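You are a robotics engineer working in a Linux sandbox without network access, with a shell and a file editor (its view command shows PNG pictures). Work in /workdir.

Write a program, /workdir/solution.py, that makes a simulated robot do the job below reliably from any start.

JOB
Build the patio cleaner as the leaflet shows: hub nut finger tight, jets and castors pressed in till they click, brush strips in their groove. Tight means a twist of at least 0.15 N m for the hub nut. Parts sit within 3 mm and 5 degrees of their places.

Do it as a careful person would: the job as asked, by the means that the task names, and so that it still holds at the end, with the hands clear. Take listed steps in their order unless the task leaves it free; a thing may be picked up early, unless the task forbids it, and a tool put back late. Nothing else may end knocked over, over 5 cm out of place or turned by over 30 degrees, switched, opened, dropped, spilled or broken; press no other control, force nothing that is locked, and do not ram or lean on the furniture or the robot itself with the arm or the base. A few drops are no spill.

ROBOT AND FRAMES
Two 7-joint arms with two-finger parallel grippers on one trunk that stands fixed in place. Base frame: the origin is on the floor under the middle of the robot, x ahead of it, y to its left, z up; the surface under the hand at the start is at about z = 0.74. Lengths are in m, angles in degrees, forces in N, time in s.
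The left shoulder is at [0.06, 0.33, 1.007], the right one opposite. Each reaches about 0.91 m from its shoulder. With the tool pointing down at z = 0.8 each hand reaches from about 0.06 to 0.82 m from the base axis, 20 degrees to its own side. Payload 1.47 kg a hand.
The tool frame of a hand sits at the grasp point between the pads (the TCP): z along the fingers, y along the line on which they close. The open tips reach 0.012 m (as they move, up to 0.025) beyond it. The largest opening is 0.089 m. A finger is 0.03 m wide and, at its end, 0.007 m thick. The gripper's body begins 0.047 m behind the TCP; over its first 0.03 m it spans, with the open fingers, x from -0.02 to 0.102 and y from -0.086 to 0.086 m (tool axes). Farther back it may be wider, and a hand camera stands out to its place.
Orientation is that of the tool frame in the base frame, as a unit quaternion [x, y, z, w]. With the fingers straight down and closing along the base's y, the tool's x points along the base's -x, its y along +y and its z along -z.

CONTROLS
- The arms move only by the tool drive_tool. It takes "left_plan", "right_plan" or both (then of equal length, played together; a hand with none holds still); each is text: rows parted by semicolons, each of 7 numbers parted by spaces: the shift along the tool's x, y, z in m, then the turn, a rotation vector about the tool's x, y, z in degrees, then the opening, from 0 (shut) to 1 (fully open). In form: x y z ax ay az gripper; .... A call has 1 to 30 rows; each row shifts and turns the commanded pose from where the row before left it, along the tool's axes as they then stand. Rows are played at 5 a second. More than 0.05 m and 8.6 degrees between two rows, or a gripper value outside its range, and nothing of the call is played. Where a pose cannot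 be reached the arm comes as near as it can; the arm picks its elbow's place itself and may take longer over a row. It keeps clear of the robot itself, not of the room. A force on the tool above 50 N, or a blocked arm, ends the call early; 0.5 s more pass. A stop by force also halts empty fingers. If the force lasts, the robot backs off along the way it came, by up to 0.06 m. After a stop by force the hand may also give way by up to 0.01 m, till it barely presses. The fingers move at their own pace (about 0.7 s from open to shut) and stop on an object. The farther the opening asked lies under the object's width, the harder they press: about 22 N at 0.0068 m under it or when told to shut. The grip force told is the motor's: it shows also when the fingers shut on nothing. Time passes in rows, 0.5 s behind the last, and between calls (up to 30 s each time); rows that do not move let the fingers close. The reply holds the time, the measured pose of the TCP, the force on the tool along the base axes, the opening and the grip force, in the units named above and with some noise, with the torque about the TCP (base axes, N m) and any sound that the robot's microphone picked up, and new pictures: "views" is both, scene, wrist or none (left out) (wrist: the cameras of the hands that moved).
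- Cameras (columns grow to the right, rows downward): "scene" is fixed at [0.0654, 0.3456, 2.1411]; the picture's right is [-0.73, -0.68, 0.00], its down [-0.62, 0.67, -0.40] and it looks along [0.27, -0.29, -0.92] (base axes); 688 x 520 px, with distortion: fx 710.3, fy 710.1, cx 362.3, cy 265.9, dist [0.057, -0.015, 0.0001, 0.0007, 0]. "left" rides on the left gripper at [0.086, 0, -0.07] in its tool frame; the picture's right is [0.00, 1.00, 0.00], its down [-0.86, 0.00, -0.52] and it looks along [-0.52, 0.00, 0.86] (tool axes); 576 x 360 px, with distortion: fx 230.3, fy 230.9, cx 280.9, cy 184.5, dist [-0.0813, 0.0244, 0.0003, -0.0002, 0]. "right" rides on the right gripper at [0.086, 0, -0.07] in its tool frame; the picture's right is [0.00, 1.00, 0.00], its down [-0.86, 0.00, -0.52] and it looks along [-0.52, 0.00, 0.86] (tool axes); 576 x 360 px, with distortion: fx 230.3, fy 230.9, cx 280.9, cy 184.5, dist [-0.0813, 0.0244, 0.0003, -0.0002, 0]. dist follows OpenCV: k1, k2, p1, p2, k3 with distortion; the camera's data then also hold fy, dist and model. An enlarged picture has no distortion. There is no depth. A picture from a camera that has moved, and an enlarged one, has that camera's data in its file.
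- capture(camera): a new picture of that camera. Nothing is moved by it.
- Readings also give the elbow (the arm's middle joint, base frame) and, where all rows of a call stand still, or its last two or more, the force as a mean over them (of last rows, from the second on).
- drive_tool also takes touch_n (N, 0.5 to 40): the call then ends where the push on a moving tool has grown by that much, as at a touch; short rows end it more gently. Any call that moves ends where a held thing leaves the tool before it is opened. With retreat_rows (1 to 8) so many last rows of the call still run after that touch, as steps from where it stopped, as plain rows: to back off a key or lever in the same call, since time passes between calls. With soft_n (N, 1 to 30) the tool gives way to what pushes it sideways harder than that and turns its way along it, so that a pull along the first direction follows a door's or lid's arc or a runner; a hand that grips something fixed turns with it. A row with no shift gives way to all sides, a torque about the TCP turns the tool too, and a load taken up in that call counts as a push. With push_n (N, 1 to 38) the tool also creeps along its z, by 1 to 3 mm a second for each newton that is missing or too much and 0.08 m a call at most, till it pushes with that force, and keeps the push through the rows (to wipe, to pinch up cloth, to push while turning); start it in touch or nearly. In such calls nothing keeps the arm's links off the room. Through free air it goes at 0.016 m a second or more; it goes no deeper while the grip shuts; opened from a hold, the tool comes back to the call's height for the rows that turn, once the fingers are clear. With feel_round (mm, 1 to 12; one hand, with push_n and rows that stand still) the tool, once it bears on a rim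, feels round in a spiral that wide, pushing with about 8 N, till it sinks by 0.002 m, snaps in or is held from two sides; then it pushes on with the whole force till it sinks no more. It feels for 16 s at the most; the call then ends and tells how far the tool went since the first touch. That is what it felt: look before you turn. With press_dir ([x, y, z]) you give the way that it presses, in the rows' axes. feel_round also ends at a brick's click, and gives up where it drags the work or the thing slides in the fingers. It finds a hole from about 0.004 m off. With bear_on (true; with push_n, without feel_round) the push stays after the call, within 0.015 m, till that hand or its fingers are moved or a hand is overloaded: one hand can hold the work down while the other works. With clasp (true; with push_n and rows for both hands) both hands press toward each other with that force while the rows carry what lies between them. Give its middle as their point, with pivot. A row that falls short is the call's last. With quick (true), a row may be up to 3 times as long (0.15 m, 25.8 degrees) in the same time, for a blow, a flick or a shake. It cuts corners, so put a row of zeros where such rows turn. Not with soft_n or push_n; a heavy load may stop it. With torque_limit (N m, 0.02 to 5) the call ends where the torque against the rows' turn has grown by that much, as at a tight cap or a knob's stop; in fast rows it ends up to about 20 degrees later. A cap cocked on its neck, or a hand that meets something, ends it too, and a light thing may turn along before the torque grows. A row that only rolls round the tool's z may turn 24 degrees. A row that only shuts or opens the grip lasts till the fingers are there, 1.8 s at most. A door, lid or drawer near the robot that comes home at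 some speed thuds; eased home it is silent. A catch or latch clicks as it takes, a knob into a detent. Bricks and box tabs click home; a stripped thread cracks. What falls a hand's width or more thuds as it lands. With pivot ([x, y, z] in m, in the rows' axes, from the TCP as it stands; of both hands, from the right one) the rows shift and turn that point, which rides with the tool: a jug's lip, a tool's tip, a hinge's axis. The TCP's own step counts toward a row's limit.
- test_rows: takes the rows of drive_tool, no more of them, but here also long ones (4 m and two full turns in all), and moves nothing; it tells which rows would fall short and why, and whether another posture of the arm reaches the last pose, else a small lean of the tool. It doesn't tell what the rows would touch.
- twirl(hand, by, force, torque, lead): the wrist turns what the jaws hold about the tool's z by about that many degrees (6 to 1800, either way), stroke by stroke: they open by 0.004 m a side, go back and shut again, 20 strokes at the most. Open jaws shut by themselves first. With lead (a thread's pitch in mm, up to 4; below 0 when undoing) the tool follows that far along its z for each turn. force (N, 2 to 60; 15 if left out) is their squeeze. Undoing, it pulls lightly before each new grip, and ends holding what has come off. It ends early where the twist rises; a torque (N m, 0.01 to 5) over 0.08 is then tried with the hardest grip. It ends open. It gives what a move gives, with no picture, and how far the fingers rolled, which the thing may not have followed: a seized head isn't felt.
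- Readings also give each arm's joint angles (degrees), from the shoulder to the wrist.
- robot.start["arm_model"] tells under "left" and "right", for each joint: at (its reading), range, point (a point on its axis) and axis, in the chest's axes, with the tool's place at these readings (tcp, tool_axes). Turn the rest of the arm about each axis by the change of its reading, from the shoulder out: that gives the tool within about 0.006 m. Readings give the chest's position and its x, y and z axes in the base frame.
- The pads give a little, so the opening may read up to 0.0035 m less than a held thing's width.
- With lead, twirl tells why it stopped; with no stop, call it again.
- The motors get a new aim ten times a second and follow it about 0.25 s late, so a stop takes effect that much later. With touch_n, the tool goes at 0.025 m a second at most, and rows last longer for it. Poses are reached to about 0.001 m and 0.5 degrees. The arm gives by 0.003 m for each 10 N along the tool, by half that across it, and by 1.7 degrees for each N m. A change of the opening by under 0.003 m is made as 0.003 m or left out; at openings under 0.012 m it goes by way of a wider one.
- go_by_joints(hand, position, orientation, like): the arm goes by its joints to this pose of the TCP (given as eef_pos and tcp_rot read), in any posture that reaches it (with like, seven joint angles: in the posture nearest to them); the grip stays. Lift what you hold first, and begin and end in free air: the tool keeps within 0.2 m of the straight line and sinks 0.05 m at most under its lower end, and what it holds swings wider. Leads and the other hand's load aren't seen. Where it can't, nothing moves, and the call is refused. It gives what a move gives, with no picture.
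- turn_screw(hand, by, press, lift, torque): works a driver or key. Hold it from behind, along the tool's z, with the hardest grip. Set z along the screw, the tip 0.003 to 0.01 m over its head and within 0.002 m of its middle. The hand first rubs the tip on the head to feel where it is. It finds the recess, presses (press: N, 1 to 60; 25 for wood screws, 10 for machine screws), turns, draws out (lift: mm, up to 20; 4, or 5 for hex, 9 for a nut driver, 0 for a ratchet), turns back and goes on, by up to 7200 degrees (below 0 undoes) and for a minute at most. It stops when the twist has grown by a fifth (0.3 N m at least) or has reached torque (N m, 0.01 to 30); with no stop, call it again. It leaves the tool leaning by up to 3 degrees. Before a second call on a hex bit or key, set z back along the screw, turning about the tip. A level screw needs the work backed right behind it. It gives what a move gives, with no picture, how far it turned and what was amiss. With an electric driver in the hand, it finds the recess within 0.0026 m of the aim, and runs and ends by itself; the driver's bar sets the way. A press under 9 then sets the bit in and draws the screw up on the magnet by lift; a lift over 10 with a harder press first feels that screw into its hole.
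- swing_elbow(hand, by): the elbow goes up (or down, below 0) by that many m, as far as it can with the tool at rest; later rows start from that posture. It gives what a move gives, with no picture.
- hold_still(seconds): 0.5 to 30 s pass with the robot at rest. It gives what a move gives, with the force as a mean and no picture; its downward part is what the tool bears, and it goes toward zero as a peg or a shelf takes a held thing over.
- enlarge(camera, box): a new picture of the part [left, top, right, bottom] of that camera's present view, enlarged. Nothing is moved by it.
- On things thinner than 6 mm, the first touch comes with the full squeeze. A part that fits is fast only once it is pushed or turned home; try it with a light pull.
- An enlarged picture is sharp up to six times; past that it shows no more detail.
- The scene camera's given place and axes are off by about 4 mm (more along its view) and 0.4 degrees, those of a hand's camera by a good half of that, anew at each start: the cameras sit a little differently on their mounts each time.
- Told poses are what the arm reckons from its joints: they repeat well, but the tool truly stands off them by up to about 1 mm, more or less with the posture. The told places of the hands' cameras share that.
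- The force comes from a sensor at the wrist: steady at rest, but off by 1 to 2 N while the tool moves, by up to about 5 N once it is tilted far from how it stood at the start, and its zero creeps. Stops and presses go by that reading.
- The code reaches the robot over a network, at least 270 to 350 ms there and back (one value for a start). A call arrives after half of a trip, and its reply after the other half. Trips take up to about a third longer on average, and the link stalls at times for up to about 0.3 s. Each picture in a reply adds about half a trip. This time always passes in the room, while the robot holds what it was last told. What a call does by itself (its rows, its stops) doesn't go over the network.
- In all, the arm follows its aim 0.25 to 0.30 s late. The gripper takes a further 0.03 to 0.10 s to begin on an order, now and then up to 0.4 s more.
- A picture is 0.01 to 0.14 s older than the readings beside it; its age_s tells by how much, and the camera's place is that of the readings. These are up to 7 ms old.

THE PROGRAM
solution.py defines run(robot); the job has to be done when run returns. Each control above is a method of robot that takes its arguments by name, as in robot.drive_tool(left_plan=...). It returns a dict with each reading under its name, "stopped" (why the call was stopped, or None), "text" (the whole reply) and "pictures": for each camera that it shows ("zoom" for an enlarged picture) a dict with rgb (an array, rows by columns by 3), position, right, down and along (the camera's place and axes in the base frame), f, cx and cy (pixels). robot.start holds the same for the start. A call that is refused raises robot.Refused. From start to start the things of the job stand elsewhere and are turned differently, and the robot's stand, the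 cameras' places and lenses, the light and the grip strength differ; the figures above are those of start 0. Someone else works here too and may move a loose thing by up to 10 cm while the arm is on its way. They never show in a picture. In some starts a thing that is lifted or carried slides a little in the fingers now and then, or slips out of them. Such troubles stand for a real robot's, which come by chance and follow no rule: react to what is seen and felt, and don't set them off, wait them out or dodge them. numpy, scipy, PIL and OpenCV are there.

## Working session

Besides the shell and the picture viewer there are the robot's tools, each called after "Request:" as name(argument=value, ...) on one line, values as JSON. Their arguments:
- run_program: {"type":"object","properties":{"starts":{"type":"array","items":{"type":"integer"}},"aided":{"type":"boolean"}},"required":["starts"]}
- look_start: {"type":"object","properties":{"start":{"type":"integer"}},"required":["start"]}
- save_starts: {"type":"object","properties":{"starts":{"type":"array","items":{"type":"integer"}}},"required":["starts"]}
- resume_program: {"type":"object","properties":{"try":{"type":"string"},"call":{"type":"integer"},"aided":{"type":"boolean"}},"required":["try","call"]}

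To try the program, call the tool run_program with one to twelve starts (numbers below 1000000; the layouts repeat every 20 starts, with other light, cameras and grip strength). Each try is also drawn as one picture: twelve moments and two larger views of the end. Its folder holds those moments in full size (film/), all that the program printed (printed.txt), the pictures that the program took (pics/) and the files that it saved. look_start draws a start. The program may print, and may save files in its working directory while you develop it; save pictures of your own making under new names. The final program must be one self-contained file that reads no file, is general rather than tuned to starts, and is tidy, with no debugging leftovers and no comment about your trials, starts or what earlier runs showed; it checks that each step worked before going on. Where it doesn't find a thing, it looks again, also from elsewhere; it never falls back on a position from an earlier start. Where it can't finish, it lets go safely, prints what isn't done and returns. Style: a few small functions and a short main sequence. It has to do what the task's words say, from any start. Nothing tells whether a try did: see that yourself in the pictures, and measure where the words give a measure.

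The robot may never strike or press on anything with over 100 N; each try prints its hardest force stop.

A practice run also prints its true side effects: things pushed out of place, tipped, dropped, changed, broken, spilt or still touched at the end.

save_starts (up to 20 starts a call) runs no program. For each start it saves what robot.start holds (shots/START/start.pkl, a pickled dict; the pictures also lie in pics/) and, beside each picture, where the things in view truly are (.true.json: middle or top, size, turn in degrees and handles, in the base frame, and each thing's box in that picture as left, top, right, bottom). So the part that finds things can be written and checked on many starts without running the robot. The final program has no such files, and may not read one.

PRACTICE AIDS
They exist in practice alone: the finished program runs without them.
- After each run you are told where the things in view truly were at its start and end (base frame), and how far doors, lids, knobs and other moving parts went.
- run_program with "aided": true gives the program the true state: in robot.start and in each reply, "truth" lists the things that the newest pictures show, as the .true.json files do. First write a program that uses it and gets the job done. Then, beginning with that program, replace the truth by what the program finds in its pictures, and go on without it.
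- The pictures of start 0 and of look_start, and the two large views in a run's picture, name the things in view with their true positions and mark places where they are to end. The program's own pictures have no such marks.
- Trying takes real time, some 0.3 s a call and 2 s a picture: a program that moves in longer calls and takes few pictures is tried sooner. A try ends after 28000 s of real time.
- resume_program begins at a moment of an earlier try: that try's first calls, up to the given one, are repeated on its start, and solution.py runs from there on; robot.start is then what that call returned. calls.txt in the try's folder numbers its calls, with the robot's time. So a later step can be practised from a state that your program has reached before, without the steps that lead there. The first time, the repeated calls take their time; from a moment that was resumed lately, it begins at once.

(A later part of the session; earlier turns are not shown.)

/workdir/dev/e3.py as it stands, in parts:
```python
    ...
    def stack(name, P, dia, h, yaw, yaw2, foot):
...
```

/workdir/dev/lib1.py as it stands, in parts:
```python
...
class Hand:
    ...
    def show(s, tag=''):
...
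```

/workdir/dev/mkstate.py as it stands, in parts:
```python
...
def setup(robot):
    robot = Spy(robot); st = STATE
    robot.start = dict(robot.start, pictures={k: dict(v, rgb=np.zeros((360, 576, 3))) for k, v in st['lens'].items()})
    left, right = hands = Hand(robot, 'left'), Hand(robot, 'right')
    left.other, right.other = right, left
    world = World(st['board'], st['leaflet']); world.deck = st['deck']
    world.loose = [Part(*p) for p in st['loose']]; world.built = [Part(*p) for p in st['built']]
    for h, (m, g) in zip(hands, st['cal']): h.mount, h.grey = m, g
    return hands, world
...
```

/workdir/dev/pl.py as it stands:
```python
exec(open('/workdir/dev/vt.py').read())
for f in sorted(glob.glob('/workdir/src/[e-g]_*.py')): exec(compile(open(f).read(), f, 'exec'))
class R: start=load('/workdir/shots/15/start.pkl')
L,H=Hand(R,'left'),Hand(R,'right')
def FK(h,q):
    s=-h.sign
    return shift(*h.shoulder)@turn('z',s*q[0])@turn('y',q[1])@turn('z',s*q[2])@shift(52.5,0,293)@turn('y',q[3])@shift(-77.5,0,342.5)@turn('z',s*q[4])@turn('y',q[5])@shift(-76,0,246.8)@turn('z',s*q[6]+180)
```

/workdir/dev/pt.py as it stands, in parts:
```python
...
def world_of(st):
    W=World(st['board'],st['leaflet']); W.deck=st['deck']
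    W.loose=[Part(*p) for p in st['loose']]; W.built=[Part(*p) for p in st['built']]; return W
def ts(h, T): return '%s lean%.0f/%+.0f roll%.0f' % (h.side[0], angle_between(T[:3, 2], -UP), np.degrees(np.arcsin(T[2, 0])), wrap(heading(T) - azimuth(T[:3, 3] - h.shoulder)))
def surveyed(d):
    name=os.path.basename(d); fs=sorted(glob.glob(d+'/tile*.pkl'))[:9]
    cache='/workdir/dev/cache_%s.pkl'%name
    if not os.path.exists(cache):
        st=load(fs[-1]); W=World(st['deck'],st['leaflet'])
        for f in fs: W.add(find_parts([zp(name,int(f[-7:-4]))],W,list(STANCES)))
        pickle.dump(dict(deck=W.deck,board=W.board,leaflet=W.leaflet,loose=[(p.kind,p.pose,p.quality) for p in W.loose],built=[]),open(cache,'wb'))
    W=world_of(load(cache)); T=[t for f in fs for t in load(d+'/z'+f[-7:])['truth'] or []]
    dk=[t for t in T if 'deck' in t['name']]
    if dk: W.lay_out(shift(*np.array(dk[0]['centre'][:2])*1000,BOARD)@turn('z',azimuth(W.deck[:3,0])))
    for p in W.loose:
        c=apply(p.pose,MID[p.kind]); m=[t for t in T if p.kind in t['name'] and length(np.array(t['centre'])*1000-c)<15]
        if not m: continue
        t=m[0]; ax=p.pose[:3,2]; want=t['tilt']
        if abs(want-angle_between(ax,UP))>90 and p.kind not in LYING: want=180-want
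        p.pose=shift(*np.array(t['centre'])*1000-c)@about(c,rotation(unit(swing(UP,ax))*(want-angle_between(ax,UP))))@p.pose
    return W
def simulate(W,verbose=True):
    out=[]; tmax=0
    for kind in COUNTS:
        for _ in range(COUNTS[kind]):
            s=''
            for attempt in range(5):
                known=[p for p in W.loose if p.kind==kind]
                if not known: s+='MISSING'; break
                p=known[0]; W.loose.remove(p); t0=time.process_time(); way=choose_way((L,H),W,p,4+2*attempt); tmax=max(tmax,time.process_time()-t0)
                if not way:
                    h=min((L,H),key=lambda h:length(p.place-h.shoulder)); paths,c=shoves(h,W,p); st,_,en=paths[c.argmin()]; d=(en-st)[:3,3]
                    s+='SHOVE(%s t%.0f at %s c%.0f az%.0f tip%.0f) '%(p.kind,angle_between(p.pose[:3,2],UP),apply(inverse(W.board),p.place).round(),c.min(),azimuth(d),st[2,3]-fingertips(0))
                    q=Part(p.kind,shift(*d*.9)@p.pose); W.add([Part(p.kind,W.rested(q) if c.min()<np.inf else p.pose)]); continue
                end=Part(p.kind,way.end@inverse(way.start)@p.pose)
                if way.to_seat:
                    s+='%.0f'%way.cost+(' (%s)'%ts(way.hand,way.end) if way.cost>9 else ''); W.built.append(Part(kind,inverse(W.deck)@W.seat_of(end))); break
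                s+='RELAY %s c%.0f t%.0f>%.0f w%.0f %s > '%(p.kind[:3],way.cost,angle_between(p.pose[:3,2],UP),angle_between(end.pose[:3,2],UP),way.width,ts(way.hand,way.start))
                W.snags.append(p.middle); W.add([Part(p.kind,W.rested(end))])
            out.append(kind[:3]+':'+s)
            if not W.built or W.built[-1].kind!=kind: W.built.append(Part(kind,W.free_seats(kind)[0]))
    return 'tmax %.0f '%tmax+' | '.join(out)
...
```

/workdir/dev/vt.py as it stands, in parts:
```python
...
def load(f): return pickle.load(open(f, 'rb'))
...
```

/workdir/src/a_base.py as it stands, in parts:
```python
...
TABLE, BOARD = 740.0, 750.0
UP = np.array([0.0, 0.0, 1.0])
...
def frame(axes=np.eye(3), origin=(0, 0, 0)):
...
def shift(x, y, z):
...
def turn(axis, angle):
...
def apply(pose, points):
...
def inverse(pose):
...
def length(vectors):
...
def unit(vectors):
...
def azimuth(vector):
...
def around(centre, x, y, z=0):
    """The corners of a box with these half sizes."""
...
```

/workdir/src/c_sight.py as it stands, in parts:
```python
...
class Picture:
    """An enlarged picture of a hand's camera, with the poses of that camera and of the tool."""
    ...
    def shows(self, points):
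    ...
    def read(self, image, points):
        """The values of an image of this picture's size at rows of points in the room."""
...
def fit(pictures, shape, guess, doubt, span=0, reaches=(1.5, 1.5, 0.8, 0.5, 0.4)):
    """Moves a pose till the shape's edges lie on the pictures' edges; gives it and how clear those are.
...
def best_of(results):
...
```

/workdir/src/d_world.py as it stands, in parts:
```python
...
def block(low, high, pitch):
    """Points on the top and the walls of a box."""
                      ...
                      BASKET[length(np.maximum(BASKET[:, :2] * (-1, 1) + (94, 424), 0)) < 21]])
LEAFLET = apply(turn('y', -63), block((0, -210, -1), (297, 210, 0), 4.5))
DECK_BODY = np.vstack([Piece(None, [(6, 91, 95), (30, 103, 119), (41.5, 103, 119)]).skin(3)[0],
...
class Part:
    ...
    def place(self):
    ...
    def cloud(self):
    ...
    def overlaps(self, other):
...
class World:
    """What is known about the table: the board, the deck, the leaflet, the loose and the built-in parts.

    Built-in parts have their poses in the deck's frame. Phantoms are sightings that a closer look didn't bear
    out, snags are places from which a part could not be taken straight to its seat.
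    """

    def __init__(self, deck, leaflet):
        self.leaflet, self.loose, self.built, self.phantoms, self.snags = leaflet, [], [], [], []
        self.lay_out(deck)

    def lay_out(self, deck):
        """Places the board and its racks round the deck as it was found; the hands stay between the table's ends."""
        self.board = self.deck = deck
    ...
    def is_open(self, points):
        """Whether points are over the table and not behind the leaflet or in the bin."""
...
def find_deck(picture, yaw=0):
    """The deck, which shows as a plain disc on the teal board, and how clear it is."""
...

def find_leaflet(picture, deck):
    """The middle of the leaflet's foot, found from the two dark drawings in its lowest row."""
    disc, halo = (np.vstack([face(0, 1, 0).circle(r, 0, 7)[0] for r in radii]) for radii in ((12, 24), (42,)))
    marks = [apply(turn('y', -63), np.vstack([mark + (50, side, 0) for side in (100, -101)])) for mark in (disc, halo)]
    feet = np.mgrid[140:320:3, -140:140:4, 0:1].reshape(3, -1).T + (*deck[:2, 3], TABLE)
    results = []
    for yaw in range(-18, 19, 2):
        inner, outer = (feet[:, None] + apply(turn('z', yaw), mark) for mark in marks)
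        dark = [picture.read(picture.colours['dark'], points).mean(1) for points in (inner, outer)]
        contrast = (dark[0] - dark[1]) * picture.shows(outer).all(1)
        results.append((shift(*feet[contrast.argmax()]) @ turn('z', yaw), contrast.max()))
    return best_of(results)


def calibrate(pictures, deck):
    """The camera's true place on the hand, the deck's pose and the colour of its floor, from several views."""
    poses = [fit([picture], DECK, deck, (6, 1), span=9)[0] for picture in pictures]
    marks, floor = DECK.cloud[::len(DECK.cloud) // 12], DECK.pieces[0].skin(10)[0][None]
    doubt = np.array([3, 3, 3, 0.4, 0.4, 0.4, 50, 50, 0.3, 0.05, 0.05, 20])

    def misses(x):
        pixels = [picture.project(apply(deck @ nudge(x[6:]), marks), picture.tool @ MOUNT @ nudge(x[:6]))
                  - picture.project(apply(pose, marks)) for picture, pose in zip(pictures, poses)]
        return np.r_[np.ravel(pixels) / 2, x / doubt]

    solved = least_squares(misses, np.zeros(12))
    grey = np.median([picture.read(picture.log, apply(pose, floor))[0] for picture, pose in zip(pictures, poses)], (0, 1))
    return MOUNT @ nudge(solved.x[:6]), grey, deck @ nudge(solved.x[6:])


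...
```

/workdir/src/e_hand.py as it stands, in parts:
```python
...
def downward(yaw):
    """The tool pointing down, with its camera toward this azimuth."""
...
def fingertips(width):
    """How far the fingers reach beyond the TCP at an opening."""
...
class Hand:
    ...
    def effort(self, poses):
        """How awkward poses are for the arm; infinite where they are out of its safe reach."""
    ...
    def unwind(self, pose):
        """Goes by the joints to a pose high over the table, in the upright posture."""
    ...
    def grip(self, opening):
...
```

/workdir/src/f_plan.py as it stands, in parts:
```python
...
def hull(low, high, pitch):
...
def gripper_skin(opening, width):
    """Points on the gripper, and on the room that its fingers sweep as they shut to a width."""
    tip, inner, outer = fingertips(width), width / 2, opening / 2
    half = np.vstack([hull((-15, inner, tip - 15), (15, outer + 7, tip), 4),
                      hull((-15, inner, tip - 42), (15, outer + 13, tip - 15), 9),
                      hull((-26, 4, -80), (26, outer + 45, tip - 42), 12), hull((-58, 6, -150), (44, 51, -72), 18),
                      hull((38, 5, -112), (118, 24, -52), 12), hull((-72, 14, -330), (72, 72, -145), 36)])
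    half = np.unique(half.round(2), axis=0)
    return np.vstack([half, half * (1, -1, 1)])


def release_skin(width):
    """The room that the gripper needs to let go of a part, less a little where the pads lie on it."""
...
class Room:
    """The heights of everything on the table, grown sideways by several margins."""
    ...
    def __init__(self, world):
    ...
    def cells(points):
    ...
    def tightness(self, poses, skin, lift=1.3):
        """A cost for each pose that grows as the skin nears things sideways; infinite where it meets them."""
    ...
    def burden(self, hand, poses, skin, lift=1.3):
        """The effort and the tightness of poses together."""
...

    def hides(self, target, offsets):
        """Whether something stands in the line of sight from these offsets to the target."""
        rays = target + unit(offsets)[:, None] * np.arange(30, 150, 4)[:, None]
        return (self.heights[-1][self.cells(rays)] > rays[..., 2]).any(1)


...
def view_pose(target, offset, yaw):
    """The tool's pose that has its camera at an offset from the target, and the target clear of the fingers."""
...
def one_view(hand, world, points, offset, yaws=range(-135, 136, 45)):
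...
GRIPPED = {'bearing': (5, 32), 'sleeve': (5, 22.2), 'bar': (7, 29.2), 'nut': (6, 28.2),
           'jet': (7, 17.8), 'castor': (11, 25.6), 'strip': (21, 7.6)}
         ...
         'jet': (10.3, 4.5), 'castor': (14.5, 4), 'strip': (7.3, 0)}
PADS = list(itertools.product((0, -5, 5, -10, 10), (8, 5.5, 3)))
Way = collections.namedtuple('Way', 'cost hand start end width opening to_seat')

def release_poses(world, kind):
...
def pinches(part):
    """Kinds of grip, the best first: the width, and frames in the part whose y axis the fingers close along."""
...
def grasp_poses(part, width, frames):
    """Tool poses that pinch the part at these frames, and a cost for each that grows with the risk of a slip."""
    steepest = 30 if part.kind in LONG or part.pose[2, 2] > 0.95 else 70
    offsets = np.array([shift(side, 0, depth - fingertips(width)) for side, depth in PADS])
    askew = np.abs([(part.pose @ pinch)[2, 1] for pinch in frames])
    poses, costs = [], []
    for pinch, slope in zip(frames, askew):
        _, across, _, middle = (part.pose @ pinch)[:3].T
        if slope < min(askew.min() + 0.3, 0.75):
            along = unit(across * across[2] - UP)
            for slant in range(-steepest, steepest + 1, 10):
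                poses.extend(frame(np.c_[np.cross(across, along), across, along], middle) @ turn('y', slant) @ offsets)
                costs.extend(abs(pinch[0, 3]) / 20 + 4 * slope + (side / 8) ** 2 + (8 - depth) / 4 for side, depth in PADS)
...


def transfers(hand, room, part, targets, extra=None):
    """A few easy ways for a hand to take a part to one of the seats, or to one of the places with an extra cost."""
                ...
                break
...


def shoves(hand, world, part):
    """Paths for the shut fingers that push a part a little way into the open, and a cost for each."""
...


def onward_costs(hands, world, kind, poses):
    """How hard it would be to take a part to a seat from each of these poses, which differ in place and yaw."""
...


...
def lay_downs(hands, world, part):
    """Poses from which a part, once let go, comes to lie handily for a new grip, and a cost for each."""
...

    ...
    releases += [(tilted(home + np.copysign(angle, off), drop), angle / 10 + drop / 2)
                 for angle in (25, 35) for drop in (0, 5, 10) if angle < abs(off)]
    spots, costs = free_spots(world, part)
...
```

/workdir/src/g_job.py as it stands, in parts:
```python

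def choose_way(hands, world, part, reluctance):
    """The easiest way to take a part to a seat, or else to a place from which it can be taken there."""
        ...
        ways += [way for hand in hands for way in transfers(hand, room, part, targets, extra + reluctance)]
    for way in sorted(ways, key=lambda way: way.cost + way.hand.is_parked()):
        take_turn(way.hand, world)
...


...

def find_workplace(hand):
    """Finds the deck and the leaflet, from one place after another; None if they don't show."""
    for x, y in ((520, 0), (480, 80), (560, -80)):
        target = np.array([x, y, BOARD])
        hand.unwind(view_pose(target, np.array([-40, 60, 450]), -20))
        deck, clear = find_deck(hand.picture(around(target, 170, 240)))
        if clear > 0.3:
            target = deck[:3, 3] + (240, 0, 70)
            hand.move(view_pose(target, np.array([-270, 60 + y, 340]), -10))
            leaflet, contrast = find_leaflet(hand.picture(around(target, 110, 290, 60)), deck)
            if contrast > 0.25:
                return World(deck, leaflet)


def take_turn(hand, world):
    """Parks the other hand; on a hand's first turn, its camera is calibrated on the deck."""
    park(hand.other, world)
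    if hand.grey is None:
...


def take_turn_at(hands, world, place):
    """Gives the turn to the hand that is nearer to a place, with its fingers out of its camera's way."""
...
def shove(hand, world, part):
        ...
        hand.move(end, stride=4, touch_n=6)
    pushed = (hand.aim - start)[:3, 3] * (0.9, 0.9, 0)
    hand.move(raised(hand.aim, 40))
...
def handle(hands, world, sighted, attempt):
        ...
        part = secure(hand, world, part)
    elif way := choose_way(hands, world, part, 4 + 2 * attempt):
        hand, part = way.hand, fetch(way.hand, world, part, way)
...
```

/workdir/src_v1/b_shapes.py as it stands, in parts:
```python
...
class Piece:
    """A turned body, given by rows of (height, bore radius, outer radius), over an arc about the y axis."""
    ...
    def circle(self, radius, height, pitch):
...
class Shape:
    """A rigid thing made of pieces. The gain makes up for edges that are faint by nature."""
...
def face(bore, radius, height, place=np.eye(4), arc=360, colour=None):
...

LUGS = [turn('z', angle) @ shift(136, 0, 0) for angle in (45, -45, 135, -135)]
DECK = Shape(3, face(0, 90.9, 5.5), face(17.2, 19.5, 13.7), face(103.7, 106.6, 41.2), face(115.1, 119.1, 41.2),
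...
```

```bash
cd /workdir; python3 - <<'E'
p='src/f_plan.py'; s=open(p).read()
def rep(a,b,new):
    global s
    i=s.index(a); j=s.index(b,i); s=s[:i]+new+s[j:]
rep("    half = np.vstack([hull((-15, inner, tip - 15)","    half = np.unique",'''    knuckle = hull((-26, 4, -80), (26, 88, tip - 42), 12)
    knuckle[:, 1] *= np.interp(knuckle[:, 2], (-52, tip - 42), (62 + 0.28 * opening, outer + 33)) / 88
    half = np.vstack([hull((-15, inner, tip - 15), (15, outer + 7, tip), 4),
                      hull((-15, inner, tip - 42), (15, outer + 13, tip - 15), 9), knuckle,
                      hull((-58, 6, -150), (44, 51, -72), 18), hull((38, 5, -112), (118, 24, -52), 12),
                      hull((-72, 14, -330), (72, 72, -145), 36)])
''')
s=s.replace("for angle in (25, 35) for drop","for angle in (22, 29) for drop")
s=s.replace("PADS = list(itertools.product((0, -5, 5, -10, 10), (8, 5.5, 3)))",
'''# Where the pads can lie on a part: how far off their middle, how far past it with their tips, and the risk of that.
PADS = np.array([(side, depth, (side / 8) ** 2 + (8 - depth) / 4 + 8 * (abs(side) > 10) + 8 * (depth < 3))
                 for side in (0, -5, 5, -10, 10, -14, 14) for depth in (8, 5.5, 3, 1)])''')
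rep("    offsets = np.array([shift(side, 0, depth","def transfers(",'''    tip, cloud, poses, costs = fingertips(width), part.cloud[::4], [], []
    offsets = np.array([shift(side, 0, depth - tip) for side, depth, _ in PADS])
    askew = np.abs([(part.pose @ pinch)[2, 1] for pinch in frames])
    for pinch, slope in zip(frames, askew):
        _, across, _, middle = (part.pose @ pinch)[:3].T
        along = unit(across * across[2] - UP)
        for slant in range(-steepest, steepest + 1, 10) if slope < min(askew.min() + 0.3, 0.75) else ():
            centred = frame(np.c_[np.cross(across, along), across, along], middle) @ turn('y', slant)
            x, y, z = apply(inverse(centred), cloud).T
            fouled = (np.abs(y) > width / 2 + 3) & (np.abs(x - PADS[:, :1]) < 17) & (z < PADS[:, 1:2] + 2)
            poses.extend(centred @ offsets)
            costs.extend(np.where(fouled.any(1), np.inf, abs(pinch[0, 3]) / 20 + 4 * slope + PADS[:, 2]))
    return np.reshape(poses, (-1, 4, 4)), np.array(costs)


''')
rep("def shoves(","def onward_costs(",'''def pushers():
    """Poses of the shut fingers that reach below the origin, just behind it, and a cost for each."""
    skin, poses, costs = gripper_skin(0, 0), [], []
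    for roll, slant, depth, aside in itertools.product(range(0, 360, 90), (0, -25, 25), (4, 7, 10), (0, -8, 8)):
        tool = turn('x', slant) @ downward(roll)
        x, y, z = apply(tool, skin).T
        low = z < z.min() + depth
        poses.append(shift(-4 - x[low].max(), aside - y[low].mean(), -depth - z.min()) @ tool)
        costs.append((12 + 2 * abs(aside)) / np.ptp(y[low]) * 4 - depth / 2)
    return np.array(poses), np.array(costs)


def shoves(hand, world, part):
    """Paths for the shut fingers that push a part into the open, and a cost for each."""
    room, (poses, risks), paths, costs = Room(world), pushers(), [], []
    gaps = room.gaps(part.cloud[:, 2].min() + 4)
    for yaw, far in itertools.product(range(0, 360, 15), (30, 60)):
        ahead = shift(*part.middle) @ turn('z', yaw)
        x, y, z = apply(inverse(ahead), part.cloud).T
        behind, top = x[np.abs(y) < 17].min(), z[np.abs(y) < 17].max()
        passed = gaps[room.cells(part.cloud + np.linspace(0, far, 7)[:, None, None] * ahead[:3, 0])]
        astray = ~world.is_open(apply(ahead, [(far + 30, 0, 0)]))
        paths.extend(np.stack([ahead @ shift(behind + step, 0, top) @ poses for step in (0, far / 2, far + 4)], 1))
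        costs.extend(risks + 200 * np.mean(passed == 0) - min(passed[-1].min(), 25) / 2 + far / 30 + 50 * astray)
    return paths, costs + room.burden(hand, np.array(paths), gripper_skin(0, 0)).mean(1)


''')
s=s.replace('''    def hides(self, target''','''    def gaps(self, height):
        """For each cell, how far it is from anything higher than this."""
        return ndimage.distance_transform_edt(self.heights[0].reshape(1100, 1600) < height).ravel()

    def hides(self, target''')
open(p,'w').write(s)

p='src/d_world.py'; s=open(p).read()
s=s.replace("LEAFLET = apply(turn('y', -63), block((0, -210, -1), (297, 210, 0), 4.5))","LEAFLET = apply(SLOPE, block((0, -210, 1), (297, 210, 2), 4.5))")
rep("def find_leaflet(","def calibrate(",'''def find_leaflet(picture, deck):
    """The middle of the leaflet's foot, found from the two dark drawings in its lowest row, and how clear it is."""
    disc, halo = (np.vstack([face(0, 1, 0).circle(r, 0, 7)[0] for r in radii]) for radii in ((15, 29), (42,)))
    marks = [apply(SLOPE, np.vstack([mark + (48, side, 0) for side in (100, -102)])) for mark in (disc, halo)]
    feet = np.mgrid[140:320:3, -140:140:4, 0:1].reshape(3, -1).T + (*deck[:2, 3], TABLE)
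    guesses = []
    for yaw in range(-18, 19, 2):
        inner, outer = (feet[:, None] + apply(turn('z', yaw), mark) for mark in marks)
        dark = [picture.read(picture.colours['dark'], points).mean(1) for points in (inner, outer)]
        contrast = (dark[0] - dark[1]) * picture.shows(outer).all(1)
        guesses.append((shift(*feet[contrast.argmax()]) @ turn('z', yaw), contrast.max()))
    guess, _ = best_of(guesses)
    return best_of(fit([picture], LEAFLET_PRINT, guess @ turn('z', yaw), (8, 8, 0.05, 0.02, 0.02, 2), 12, (3, 2, 1.5, 1))
                   for yaw in (-3, -1.5, 0, 1.5, 3))


''')
open(p,'w').write(s)

p='src/b_shapes.py'; s=open(p).read()
s=s.replace('''LUGS = [''','''def rule(x, y, yaw, size, breadth):
    """A straight line on the leaflet."""
    return Piece(None, [(0, 0, breadth / 2), (size, 0, breadth / 2)], SLOPE @ shift(x, y, 0) @ turn('z', yaw) @ turn('y', 90))


SLOPE = turn('y', -63)
LEAFLET_PRINT = Shape(4, face(0, 34, 0, SLOPE @ shift(47.5, -102, 0)), rule(96, -203, 90, 406, 1.6), rule(7, 0, 0, 89, 1.6),
                      rule(0, -210, 90, 420, 0.2), rule(0, -210, 0, 130, 0.2), rule(0, 210, 0, 130, 0.2))
LUGS = [''',1)
open(p,'w').write(s)

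p='src/g_job.py'; s=open(p).read()
i=s.index("def find_workplace("); j=s.index("def take_turn(hand")
s=s[:i]+s[j:]
s=s.replace('''def take_turn_at(''','''def find_workplace(hand):
    """Finds the deck and the leaflet, from one place after another; None if they don't show."""
    for x, y in ((520, 0), (480, 80), (560, -80)):
        target = np.array([x, y, BOARD])
        hand.unwind(view_pose(target, np.array([-40, 60, 450]), -20))
        deck, clear = find_deck(hand.picture(around(target, 170, 240)))
        if clear > 0.3:
            world = World(deck)
            take_turn(hand, world)
            beyond = around(deck[:3, 3] + (240, 0, 70), 110, 290, 60)
            picture = one_view(hand, world, beyond, np.array([-270, 60 + y, 340]), [-10])
            world.leaflet, clear = find_leaflet(picture, world.deck)
            if clear > 0.35:
                return world


def take_turn_at(''',1)
s=s.replace("""    pushed = (hand.aim - start)[:3, 3] * (0.9, 0.9, 0)""","""    pushed = (hand.aim - start)[:3, 3] * (0.9, 0.9, 0)""")
open(p,'w').write(s)
p='src/d_world.py'; s=open(p).read()
s=s.replace('''    def __init__(self, deck, leaflet):
        self.leaflet, self.loose, self.built, self.phantoms, self.snags = leaflet, [], [], [], []
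''','''    def __init__(self, deck):
        self.loose, self.built, self.phantoms, self.snags = [], [], [], []
        self.leaflet = shift(deck[0, 3] + 160, deck[1, 3], TABLE)
''').replace('''    out, snags are places from which a part could not be taken straight to its seat.
''','''    out, snags are places from which a part could not be taken straight to its seat. Till the leaflet has been
    seen, the hands keep clear of all the room behind the board.
''')
open(p,'w').write(s)
E
grep -l "World(" dev/*.py
sed -i "s/W=World(st\['board'\],st\['leaflet'\]);/W=World(st['board']); W.leaflet=st['leaflet'];/; s/W=World(st\['deck'\],st\['leaflet'\])/W=World(st['deck']); W.leaflet=st['leaflet']/" dev/pt.py
sed -i "s/world = World(st\['board'\], st\['leaflet'\]);/world = World(st['board']); world.leaflet = st['leaflet'];/" dev/mkstate.py
cat > dev/lf.py <<'E'
exec(open('/workdir/dev/pt.py').read().split("if __name__")[0])
for d in sorted(glob.glob('/workdir/runs/014_*')):
    st=load(sorted(glob.glob(d+'/state*.pkl'))[0]); W=world_of(st); z=load(d+'/z002.pkl'); P=Picture(z,st['cal'][0][0],z['grey'])
    pose,q=find_leaflet(P,W.board); print(d[-7:],round(q,2),apply(inverse(W.board),pose[:3,3]).round(1),round(azimuth(pose[:3,0]),1))
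    pickle.dump(pose,open(d+'/leaflet.pkl','wb'))
E
OMP_NUM_THREADS=1 python3 dev/lf.py
```

```text
dev/bench.py
dev/miss.py
dev/mkstate.py
dev/pt.py
dev/t12.py
dev/t8.py
dev/x1.py
dev/x_state.py
_start0 0.57 [181.  -11.4 -10. ] 1.7
_start1 0.54 [198.1 -82.3 -10.1] 1.7
start10 0.58 [223.3  59.2 -10. ] 1.9
start12 0.58 [200.5 -36.5 -10. ] 3.5
start14 0.56 [201.4  44.8 -10. ] -6.9
start15 0.52 [226.3 -41.  -10. ] -6.6
start16 0.54 [223.4   8.6 -10. ] -8.0
start17 0.53 [210.3  98.7 -10. ] 1.2
start19 0.56 [200.3 -79.4 -10.1] -1.2
_start3 0.56 [180.8 -14.  -10. ] 0.7
_start5 0.55 [235.1 -12.8 -10. ] 1.6
_start8 0.57 [188.9  11.2 -10. ] 0.1
```

```bash
cd /workdir; cat > dev/p3.py <<'E'
exec(open('/workdir/dev/pt.py').read().split("if __name__")[0])
def from_insp(f):
    st=load(f); W=world_of(st); p=Part(st['kind'],st['found'])
    if os.path.exists(os.path.dirname(f)+'/leaflet.pkl'): W.leaflet=load(os.path.dirname(f)+'/leaflet.pkl')
    W.loose=[o for o in W.loose if not (o.kind==p.kind and o.overlaps(p))]
    return W,p
ims=[]
for f in sys.argv[1:]:
    W,p=from_insp('/workdir/runs/'+f); room=Room(W); t0=time.time(); w=choose_way((L,H),W,p,4); t1=time.time()
    h=min((L,H),key=lambda h:length(p.place-h.shoulder)); paths,c=shoves(h,W,p); st,_,en=paths[c.argmin()]; d=(en-st)[:3,3]
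    print(f,p.kind,'%.0fs'%(t1-t0),w and 'c%.0f %s w%.0f+%.0f %s %s'%(w.cost,ts(w.hand,w.start),w.width,w.opening-w.width,apply(inverse(w.start)@p.pose,GRIPPED[p.kind][0]*UP).round(),'' if w.to_seat else 'RELAY '+ts(w.hand,w.end)),'| shove %.0fs c%.1f az%.0f far%.0f %s'%(time.time()-t1,c.min(),azimuth(d),length(d),ts(h,st)))
    hh=room.heights[0].reshape(1100,1600); x,y=p.place[:2].astype(int); cc=hh[x-90:x+90,y+710:y+890]
    im=cv2.resize(cv2.applyColorMap(np.clip((cc-735)*4,0,255).astype(np.uint8),cv2.COLORMAP_TURBO),None,fx=1.5,fy=1.5)
    def dots(pts,col):
        for q in pts:
            i,j=int((q[0]-x+90)*1.5),int((q[1]-y+90)*1.5)
            if 0<=i<270 and 0<=j<270: im[i,j]=col
    dots(p.cloud,255)
    if w: sk=gripper_skin(w.opening,w.opening); dots(apply(w.start,sk[sk[:,2]>8]),(0,0,0))
    sk=gripper_skin(0,0)
    if c.min()<np.inf: dots(apply(st,sk[sk[:,2]>8]),(255,0,255)); dots(np.linspace(st[:3,3],en[:3,3],60),(255,0,255))
    ims.append(im[::-1,::-1])
ims+=[ims[0]*0]*(-len(ims)%5)
cv2.imwrite('/workdir/pics/a.png',np.vstack([np.hstack(ims[i:i+5]) for i in range(0,len(ims),5)]))
E
OMP_NUM_THREADS=1 python3 dev/p3.py 014_start1/insp054.pkl 014_start14/insp054.pkl 014_start0/insp074.pkl 014_start5/insp018.pkl 014_start3/insp036.pkl 014_start8/insp096.pkl 014_start8/insp079.pkl 014_start16/insp092.pkl 014_start16/insp094.pkl 014_start12/insp105.pkl 014_start5/insp124.pkl 014_start3/insp108.pkl 014_start0/insp101.pkl 014_start16/insp156.pkl 013_start15/insp018.pkl
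```

```text
014_start1/insp054.pkl jet 2s c36 r lean3/+0 roll124 w24+10 [10.  6. 19.] RELAY r lean3/-0 roll119 | shove 1s c-5.2 az-60 far34 l lean0/+0 roll-126
014_start14/insp054.pkl jet 1s c44 r lean0/+0 roll-72 w18+6 [-14.   0.  19.] RELAY r lean0/-0 roll46 | shove 1s c-6.9 az-75 far64 r lean0/+0 roll81
014_start0/insp074.pkl castor 1s None | shove 1s c-10.6 az15 far64 r lean25/-25 roll114
014_start5/insp018.pkl bearing 0s c10 l lean0/+0 roll3 w32+10 [-0.  0. 24.]  | shove 1s c-13.4 az-75 far34 r lean0/+0 roll-4
014_start3/insp036.pkl bar 1s None | shove 1s c-14.5 az-105 far34 r lean0/+0 roll-35
014_start8/insp096.pkl castor 1s c44 r lean10/-10 roll-155 w26+10 [-14.  -0.  19.] RELAY r lean10/-10 roll56 | shove 1s c-7.0 az-150 far64 r lean25/-25 roll135
014_start8/insp079.pkl jet 1s c47 r lean3/+0 roll-15 w24+10 [14.  6. 19.] RELAY r lean3/-0 roll-1 | shove 1s c-11.4 az-90 far64 r lean0/+0 roll2
014_start16/insp092.pkl castor 1s c42 r lean18/-10 roll38 w10+10 [32.  0. 20.] RELAY r lean18/-10 roll55 | shove 1s c-3.9 az90 far34 r lean0/+0 roll-17
014_start16/insp094.pkl castor 1s c42 r lean0/+0 roll-72 w42+10 [14. -5. 16.] RELAY r lean0/+0 roll-41 | shove 1s c-6.5 az165 far34 r lean0/+0 roll54
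014_start12/insp105.pkl castor 1s c46 l lean18/+10 roll-29 w26+6 [10.  0. 24.] RELAY l lean18/+10 roll112 | shove 1s c-4.4 az-105 far64 r lean25/+0 roll56
014_start5/insp124.pkl castor 1s c37 r lean0/+0 roll18 w26+10 [14.  0. 17.] RELAY r lean0/+0 roll96 | shove 1s c-6.8 az165 far34 r lean0/+0 roll64
014_start3/insp108.pkl castor 1s c32 r lean52/+48 roll81 w26+10 [-14.   0.  19.]  | shove 1s c-6.0 az-150 far34 r lean0/+0 roll11
014_start0/insp101.pkl castor 1s c45 r lean18/-10 roll65 w26+4 [-5. -0. 24.] RELAY r lean18/-10 roll48 | shove 0s c-4.0 az15 far34 r lean25/-25 roll113
014_start16/insp156.pkl strip 1s c27 l lean0/+0 roll89 w31+10 [60.  6. 40.] RELAY l lean61/+0 roll13 | shove 1s c-14.8 az60 far34 l lean0/+0 roll-27
013_start15/insp018.pkl strip 1s c23 l lean0/+0 roll-62 w31+10 [ 0. -6. 17.] RELAY l lean61/+0 roll59 | shove 1s c-14.9 az60 far34 l lean0/+0 roll-15
```

View /workdir/pics/a.png

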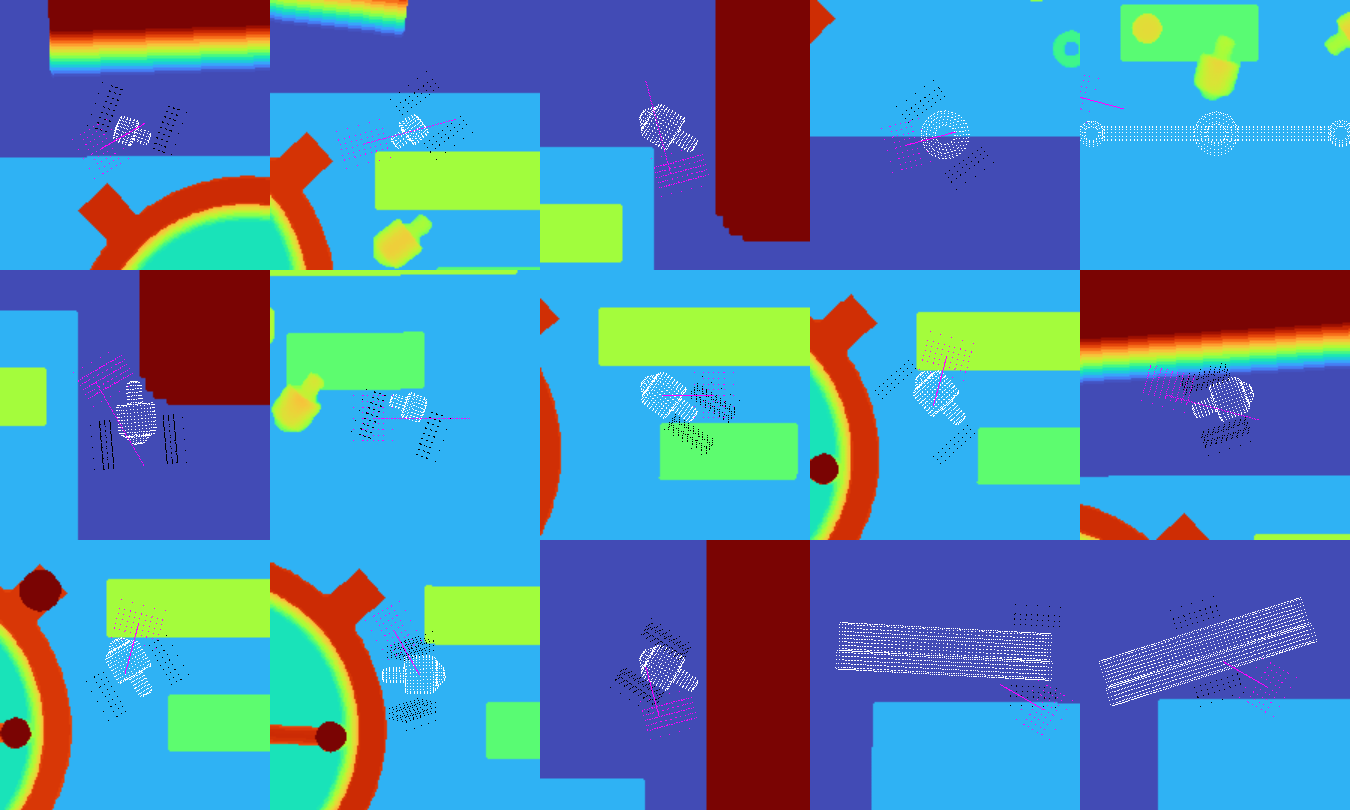

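```bash
cd /workdir; python3 - <<'E'
p='src/f_plan.py'; s=open(p).read()
def rep(a,b,new):
    global s
    i=s.index(a); j=s.index(b,i); s=s[:i]+new+s[j:]
s=s.replace("+ 8 * (abs(side) > 10) + 8 * (depth < 3))","+ 6 * (depth < 3) + 20 * (abs(side) > 10))")
rep("def transfers(","def pushers(",'''def grasps(hand, room, part, pinch, daring):
    """The poses for a kind of grip that a hand has room for, the best first, with their openings and costs."""
    (width, _), (poses, risks), plays = pinch, grasp_poses(part, *pinch), np.array([10, 6.5, 3.5])
    poses, risks = poses[risks < daring], risks[risks < daring]
    costs = np.array([risks + (10 - play) / 2 + room.burden(hand, poses, gripper_skin(width + play, width)) for play in plays])
    best = np.argsort(costs.min(0))[:np.isfinite(costs).any(0).sum()]
    return poses[best], width + plays[costs.argmin(0)[best]], costs.min(0)[best]


def transfers(hand, room, part, pinch, daring, targets, surcharges=0):
    """A few easy ways for a hand to take a part to one of the target poses with a kind of grip."""
    starts, openings, costs = (values[:120000 // len(targets)] for values in grasps(hand, room, part, pinch, daring))
    ends = (targets[None] @ (inverse(part.pose) @ starts)[:, None]).reshape(-1, 4, 4)
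    totals = (costs[:, None] + hand.effort(ends).reshape(-1, len(targets)) + surcharges).ravel()
    skin, ways = release_skin(pinch[0]), []
    totals[room.tightness(ends, skin[ConvexHull(skin).vertices]) == np.inf] = np.inf
    order = np.argsort(totals)[:min(8000, np.isfinite(totals).sum())]
    for chunk in np.array_split(order, 1 + len(order) // 400):
        if len(ways) < 6:
            totals[chunk] += room.tightness(ends[chunk], skin)
            ways += [Way(totals[i], hand, starts[i // len(targets)], ends[i], pinch[0], openings[i // len(targets)])
                     for i in chunk[np.argsort(totals[chunk])][:60:10] if totals[i] < np.inf]
    return ways


''')
s=s.replace("'cost hand start end width opening to_seat')","'cost hand start end width opening to_seat', defaults=[True])")
open(p,'w').write(s)
p='src/g_job.py'; s=open(p).read()
rep("def choose_way(","    for way in sorted(ways",'''def choose_way(hands, world, part, attempt):
    """The easiest way to take a part to a seat, or else to a place from which it can be taken there."""
    room, seats, daring = Room(world), release_poses(world, part.kind), 40 if attempt % 3 == 2 else 20
    ways = [way for hand in hands for way in transfers(hand, room, part, pinches(part)[0], daring, seats)]
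    if all(way.cost > 12 for way in ways):
        places, costs = lay_downs(hands, world, part)
        ways += [way._replace(to_seat=False) for hand in hands for rank, pinch in enumerate(pinches(part))
                 for way in transfers(hand, room, part, pinch, daring, places, costs + 4 + 2 * attempt + 3 * rank)]
''')
s=s.replace("choose_way(hands, world, part, 4 + 2 * attempt)","choose_way(hands, world, part, attempt)")
open(p,'w').write(s)
E
sed -i 's/choose_way((L,H),W,p,4+2\*attempt)/choose_way((L,H),W,p,attempt)/' dev/pt.py; sed -i 's/choose_way((L,H),W,p,4)/choose_way((L,H),W,p,0)/' dev/p3.py
OMP_NUM_THREADS=1 python3 dev/p3.py 014_start1/insp054.pkl 014_start14/insp054.pkl 014_start0/insp074.pkl 014_start5/insp018.pkl 014_start3/insp036.pkl 014_start8/insp096.pkl 014_start8/insp079.pkl 014_start16/insp092.pkl 014_start16/insp094.pkl 014_start12/insp105.pkl 014_start5/insp124.pkl 014_start3/insp108.pkl 014_start0/insp101.pkl 014_start16/insp156.pkl 013_start15/insp018.pkl | cut -d'|' -f1
```

```text
014_start1/insp054.pkl jet 1s c37 r lean3/+0 roll124 w24+10 [10.  6. 19.] RELAY r lean3/-0 roll119 
014_start14/insp054.pkl jet 1s None 
014_start0/insp074.pkl castor 1s None 
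014_start5/insp018.pkl bearing 1s c8 l lean0/+0 roll3 w32+10 [-0.  0. 24.]  
014_start3/insp036.pkl bar 1s None 
014_start8/insp096.pkl castor 1s None 
014_start8/insp079.pkl jet 1s None 
014_start16/insp092.pkl castor 1s c42 r lean18/-10 roll38 w10+10 [32.  0. 20.] RELAY r lean18/-10 roll55 
014_start16/insp094.pkl castor 1s c33 r lean20/-20 roll20 w10+10 [31.  0. 14.] RELAY r lean20/-20 roll53 
014_start12/insp105.pkl castor 1s c34 r lean18/-10 roll-86 w10+10 [32.  0. 15.] RELAY r lean18/-10 roll74 
014_start5/insp124.pkl castor 1s c40 r lean10/-10 roll19 w10+10 [32.  0. 20.] RELAY r lean10/-10 roll98 
014_start3/insp108.pkl castor 1s c45 r lean18/-10 roll73 w26+6 [10.  0. 24.] RELAY r lean18/-10 roll67 
014_start0/insp101.pkl castor 1s c43 r lean18/-10 roll65 w26+4 [-5. -0. 24.] RELAY r lean18/-10 roll48 
014_start16/insp156.pkl strip 1s c28 l lean0/+0 roll89 w31+10 [60.  6. 40.] RELAY l lean61/+0 roll13 
013_start15/insp018.pkl strip 1s c24 l lean0/+0 roll-62 w31+10 [ 0. -6. 17.] RELAY l lean61/+0 roll59 
```

```bash
cd /workdir; python3 - <<'E'
p='dev/pt.py'; s=open(p).read()
s=s.replace("    dk=[t for t in T if 'deck' in t['name']]","    if os.path.exists(d+'/leaflet.pkl'): W.leaflet=load(d+'/leaflet.pkl')\n    dk=[t for t in T if 'deck' in t['name']]")
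open(p,'w').write(s)
E
rm -f dev/cache_014*; time OMP_NUM_THREADS=1 timeout 570 python3 dev/pt.py '014_start0,014_start1,014_start8,014_start14,014_start16,014_start3' 2>&1 | cut -c1-900
```

```text
014_start0 tmax 2 bea:3 | sle:3 | bar:2 | nut:1 | jet:RELAY jet c32 t93>93 w18 r lean0/-0 roll85 > 17 (l lean33/-33 roll-56) | jet:19 (r lean53/+53 roll-114) | cas:SHOVE(castor t90 at [ 142. -376.    3.] c-11 az15 tip760) RELAY cas c31 t90>90 w26 r lean15/+0 roll63 > 16 (r lean60/+60 roll74) | cas:18 (r lean50/-50 roll-112) | cas:13 (r lean50/+50 roll65) | cas:14 (r lean50/-50 roll108) | str:1 | str:2 | str:2 | str:2
014_start1 tmax 3 bea:8 | sle:2 | bar:1 | nut:1 | jet:RELAY jet c35 t93>93 w24 r lean3/+0 roll124 > 16 (l lean33/-33 roll-55) | jet:RELAY jet c29 t93>93 w24 r lean3/+0 roll-12 > 17 (l lean33/-33 roll135) | cas:0 | cas:RELAY cas c30 t90>90 w10 r lean0/+0 roll38 > 13 (l lean40/-40 roll-123) | cas:15 (r lean50/-50 roll-98) | cas:20 (l lean50/-50 roll-139) | str:1 | str:2 | str:2 | str:2
014_start14 tmax 3 bea:9 | sle:3 | bar:1 | nut:1 | jet:SHOVE(jet t93 at [ 109. -166.    9.] c-7 az-75 tip758) 19 (r lean53/+53 roll45) | jet:RELAY jet c23 t93>93 w18 r lean0/+0 roll-28 > 17 (l lean33/-33 roll128) | cas:16 (r lean50/-50 roll78) | cas:18 (r lean50/+50 roll64) | cas:27 (r lean64/+64 roll-59) | cas:RELAY cas c27 t90>90 w26 l lean0/+0 roll-9 > 13 (l lean40/-40 roll117) | str:1 | str:1 | str:2 | str:2
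014_start16 tmax 3 bea:3 | sle:2 | bar:1 | nut:2 | jet:RELAY jet c25 t93>93 w18 r lean0/+0 roll19 > 16 (l lean33/-33 roll-67) | jet:17 (l lean33/-33 roll125) | cas:RELAY cas c22 t96>90 w26 r lean0/-0 roll-1 > 13 (l lean40/-40 roll128) | cas:13 (l lean50/-50 roll-60) | cas:RELAY cas c35 t90>90 w26 l lean18/-10 roll-82 > 13 (l lean40/-40 roll106) | cas:RELAY cas c37 t131>119 w10 r lean10/-10 roll58 > 16 (r lean40/-40 roll-113) | str:RELAY str c28 t92>29 w31 l lean2/+0 roll79 > 0 | str:1 | str:2 | str:3
014_start3 tmax 3 bea:3 | sle:2 | bar:SHOVE(bar t0 at [ -68. -250.    0.] c-14 az-105 tip756) 2 | nut:1 | jet:1 | jet:RELAY jet c27 t93>93 w18 r lean0/+0 roll95 > 16 (l lean33/-33 roll-62) | cas:RELAY cas c24 t91>90 w26 r lean10/+10 roll-48 > 14 (l lean50/-50 roll116) | cas:18 (l lean52/-52 roll-133) | cas:RELAY cas c24 t90>90 w26 r lean0/-0 roll126 > 14 (l lean40/-40 roll107) | cas:RELAY cas c31 t90>90 w26 r lean18/-10 roll-12 > 15 (r lean40/-40 roll-98) | str:1 | str:2 | str:3 | str:5
014_start8 tmax 3 bea:RELAY bea c17 t36>22 w32 r lean9/+0 roll0 > 3 | sle:2 | bar:3 | nut:1 | jet:RELAY jet c41 t93>93 w18 r lean10/-10 roll141 > RELAY jet c27 t93>93 w18 r lean0/+0 roll-1 > 17 (l lean33/-33 roll-50) | jet:SHOVE(jet t93 at [ -26. -265.    9.] c-11 az-150 tip764) 20 (r lean53/+53 roll-112) | cas:20 (r lean70/+70 roll-78) | cas:SHOVE(castor t90 at [  75. -399.    3.] c-7 az-150 tip760) 19 (r lean50/-50 roll-109) | cas:RELAY cas c29 t90>90 w42 r lean0/+0 roll4 > 14 (l lean40/-40 roll-134) | cas:RELAY cas c33 t90>90 w26 r lean10/-10 roll-10 > 14 (r lean50/-50 roll-87) | str:1 | str:2 | str:2 | str:2
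real	3m3.410s
user	5m38.438s
sys	0m10.690s
```

```bash
cd /workdir; for s in 3 10; do echo == $s; grep -h twirl runs/014_start$s/log.txt | sed -E 's/ +/ /g; s/q \[[^]]*\]//; s/stopped: //' | cut -c1-260 | tail -3; grep -E "look_at_seat.*(bar|nut|jet)" runs/014_start$s/log.txt | cut -c1-200; grep END runs/014_start$s/log.txt; done; grep -c "" runs/014_start*/log.txt | tr '\n' ' '; for s in 3 5 10 12 15 17 19; do grep -A1 TIGHT runs/014_start$s/log.txt | grep -o "fingers rolled: [0-9.]*"; done
```

```text
== 3
 501.6 #171 r twirl {'by': 720, 'force': 15, 'torque': 0.25, 'lead': 1.5} [596.2 -0.1 827.7] w40.9 F [ 0. -0.1 0.4]  ['fingers rolled: 720.0', 'strokes: 5']
 560.2 #172 r twirl {'by': 720, 'force': 15, 'torque': 0.25, 'lead': 1.5} [596.1 -0.5 824.8] w40.9 F [0.3 0.3 0.6]  ['fingers rolled: 681.0', 'strokes: 6', 'the twist at the wrist rose to the torque asked for']
1606.4 #671 l twirl {'by': 90, 'force': 15, 'torque': 0.16, 'lead': 1.5} [594.5 -2.3 826.8] w40.9 F [-0.6 -1.1 0.1]  ['fingers rolled: 2.0', 'strokes: 2', 'the twist at the wrist rose to the torque asked for']
 357.6 look_at_seat z46 #144 [7s] bar [595   0 788] err [-0.3 -0.2 -0.3] tilt 1/0 yaw 89.4/-91.0 q0.58 off [-0.3 -0.3 -0.5] []
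 573.5 look_at_seat z55 #181 [3s] nut [595  -1 805] err [-0.7 -0.   1.3] tilt 2/0 yaw 43.0/38.0 q0.62 off [-0.1  0.1  2. ] []
 634.6 look_at_seat z64 #218 [3s] jet [595 -84 798] err [-1.2 -0.1 -0.4] tilt 2/0 yaw 89.7/-78.0 q0.60 off [-0.1  0.5  1.5] ['bar 91.7']
 764.0 look_at_seat z75 #279 [3s] jet [596  81 798] err [-1.5 -0.7  0.5] tilt 0/0 yaw 88.5/-81.0 q0.72 off [-0.1 -0.4  1.5] ['bar 91.0']
1614.9 END 675 [('bar', [0.595, -0.001, 0.788], -92.0, 0)]
== 10
 550.7 #173 r twirl {'by': 720, 'force': 15, 'torque': 0.25, 'lead': 1.5} [494.6 -0.3 828.7] w40.9 F [ 0.2 -0.2 -0.1]  ['fingers rolled: 720.0', 'strokes: 6']
 568.4 #174 r twirl {'by': 720, 'force': 15, 'torque': 0.25, 'lead': 1.5} [494.8 -0.1 827.7] w40.9 F [ 0.5 -0.3 -0.4]  ['fingers rolled: 161.0', 'strokes: 3', 'the twist at the wrist rose to the torque asked for']
1656.3 #689 r twirl {'by': 90, 'force': 15, 'torque': 0.16, 'lead': 1.5} [492.2 -2.4 826.6] w42.0 F [ 0.7 -0.8 -0.4]  ['fingers rolled: 17.0', 'strokes: 2', 'the twist at the wrist rose to the torque asked for']
 351.1 look_at_seat z49 #145 [7s] bar [495   0 788] err [ 0.  -0.3  0.4] tilt 1/0 yaw -89.9/-90.0 q0.60 off [-0.3 -0.4 -0.1] []
 581.7 look_at_seat z58 #183 [3s] nut [494   0 804] err [-0.6 -0.2  0.5] tilt 2/0 yaw -5.6/53.0 q0.70 off [-0.   0.5  0.8] []
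 710.1 look_at_seat z69 #247 [3s] jet [504  82 799] err [-0.2 -0.4  0.9] tilt 1/0 yaw -96.1/-104.0 q0.60 off [-0.2  0.   1.4] ['bar -90.7']
 850.9 look_at_seat z80 #313 [3s] jet [485 -83 799] err [ 0.3 -1.1  1.5] tilt 1/0 yaw -6.1/95.0 q0.68 off [-0.1  0.7  1.6] ['bar -91.1']
1665.0 END 693 [('bar', [0.492, -0.002, 0.788], -95.0, 0)]
runs/014_start0/log.txt:201 runs/014_start1/log.txt:132 runs/014_start10/log.txt:234 runs/014_start12/log.txt:244 runs/014_start14/log.txt:143 runs/014_start15/log.txt:237 runs/014_start16/log.txt:425 runs/014_start17/log.txt:239 runs/014_start19/log.txt:225 runs/014_start3/log.txt:237 runs/014_start5/log.txt:295 runs/014_start8/log.txt:241 fingers rolled: 2.0
fingers rolled: 1.0
fingers rolled: 17.0
fingers rolled: 1.0
fingers rolled: 15.0
fingers rolled: 1.0
fingers rolled: 0.0
```

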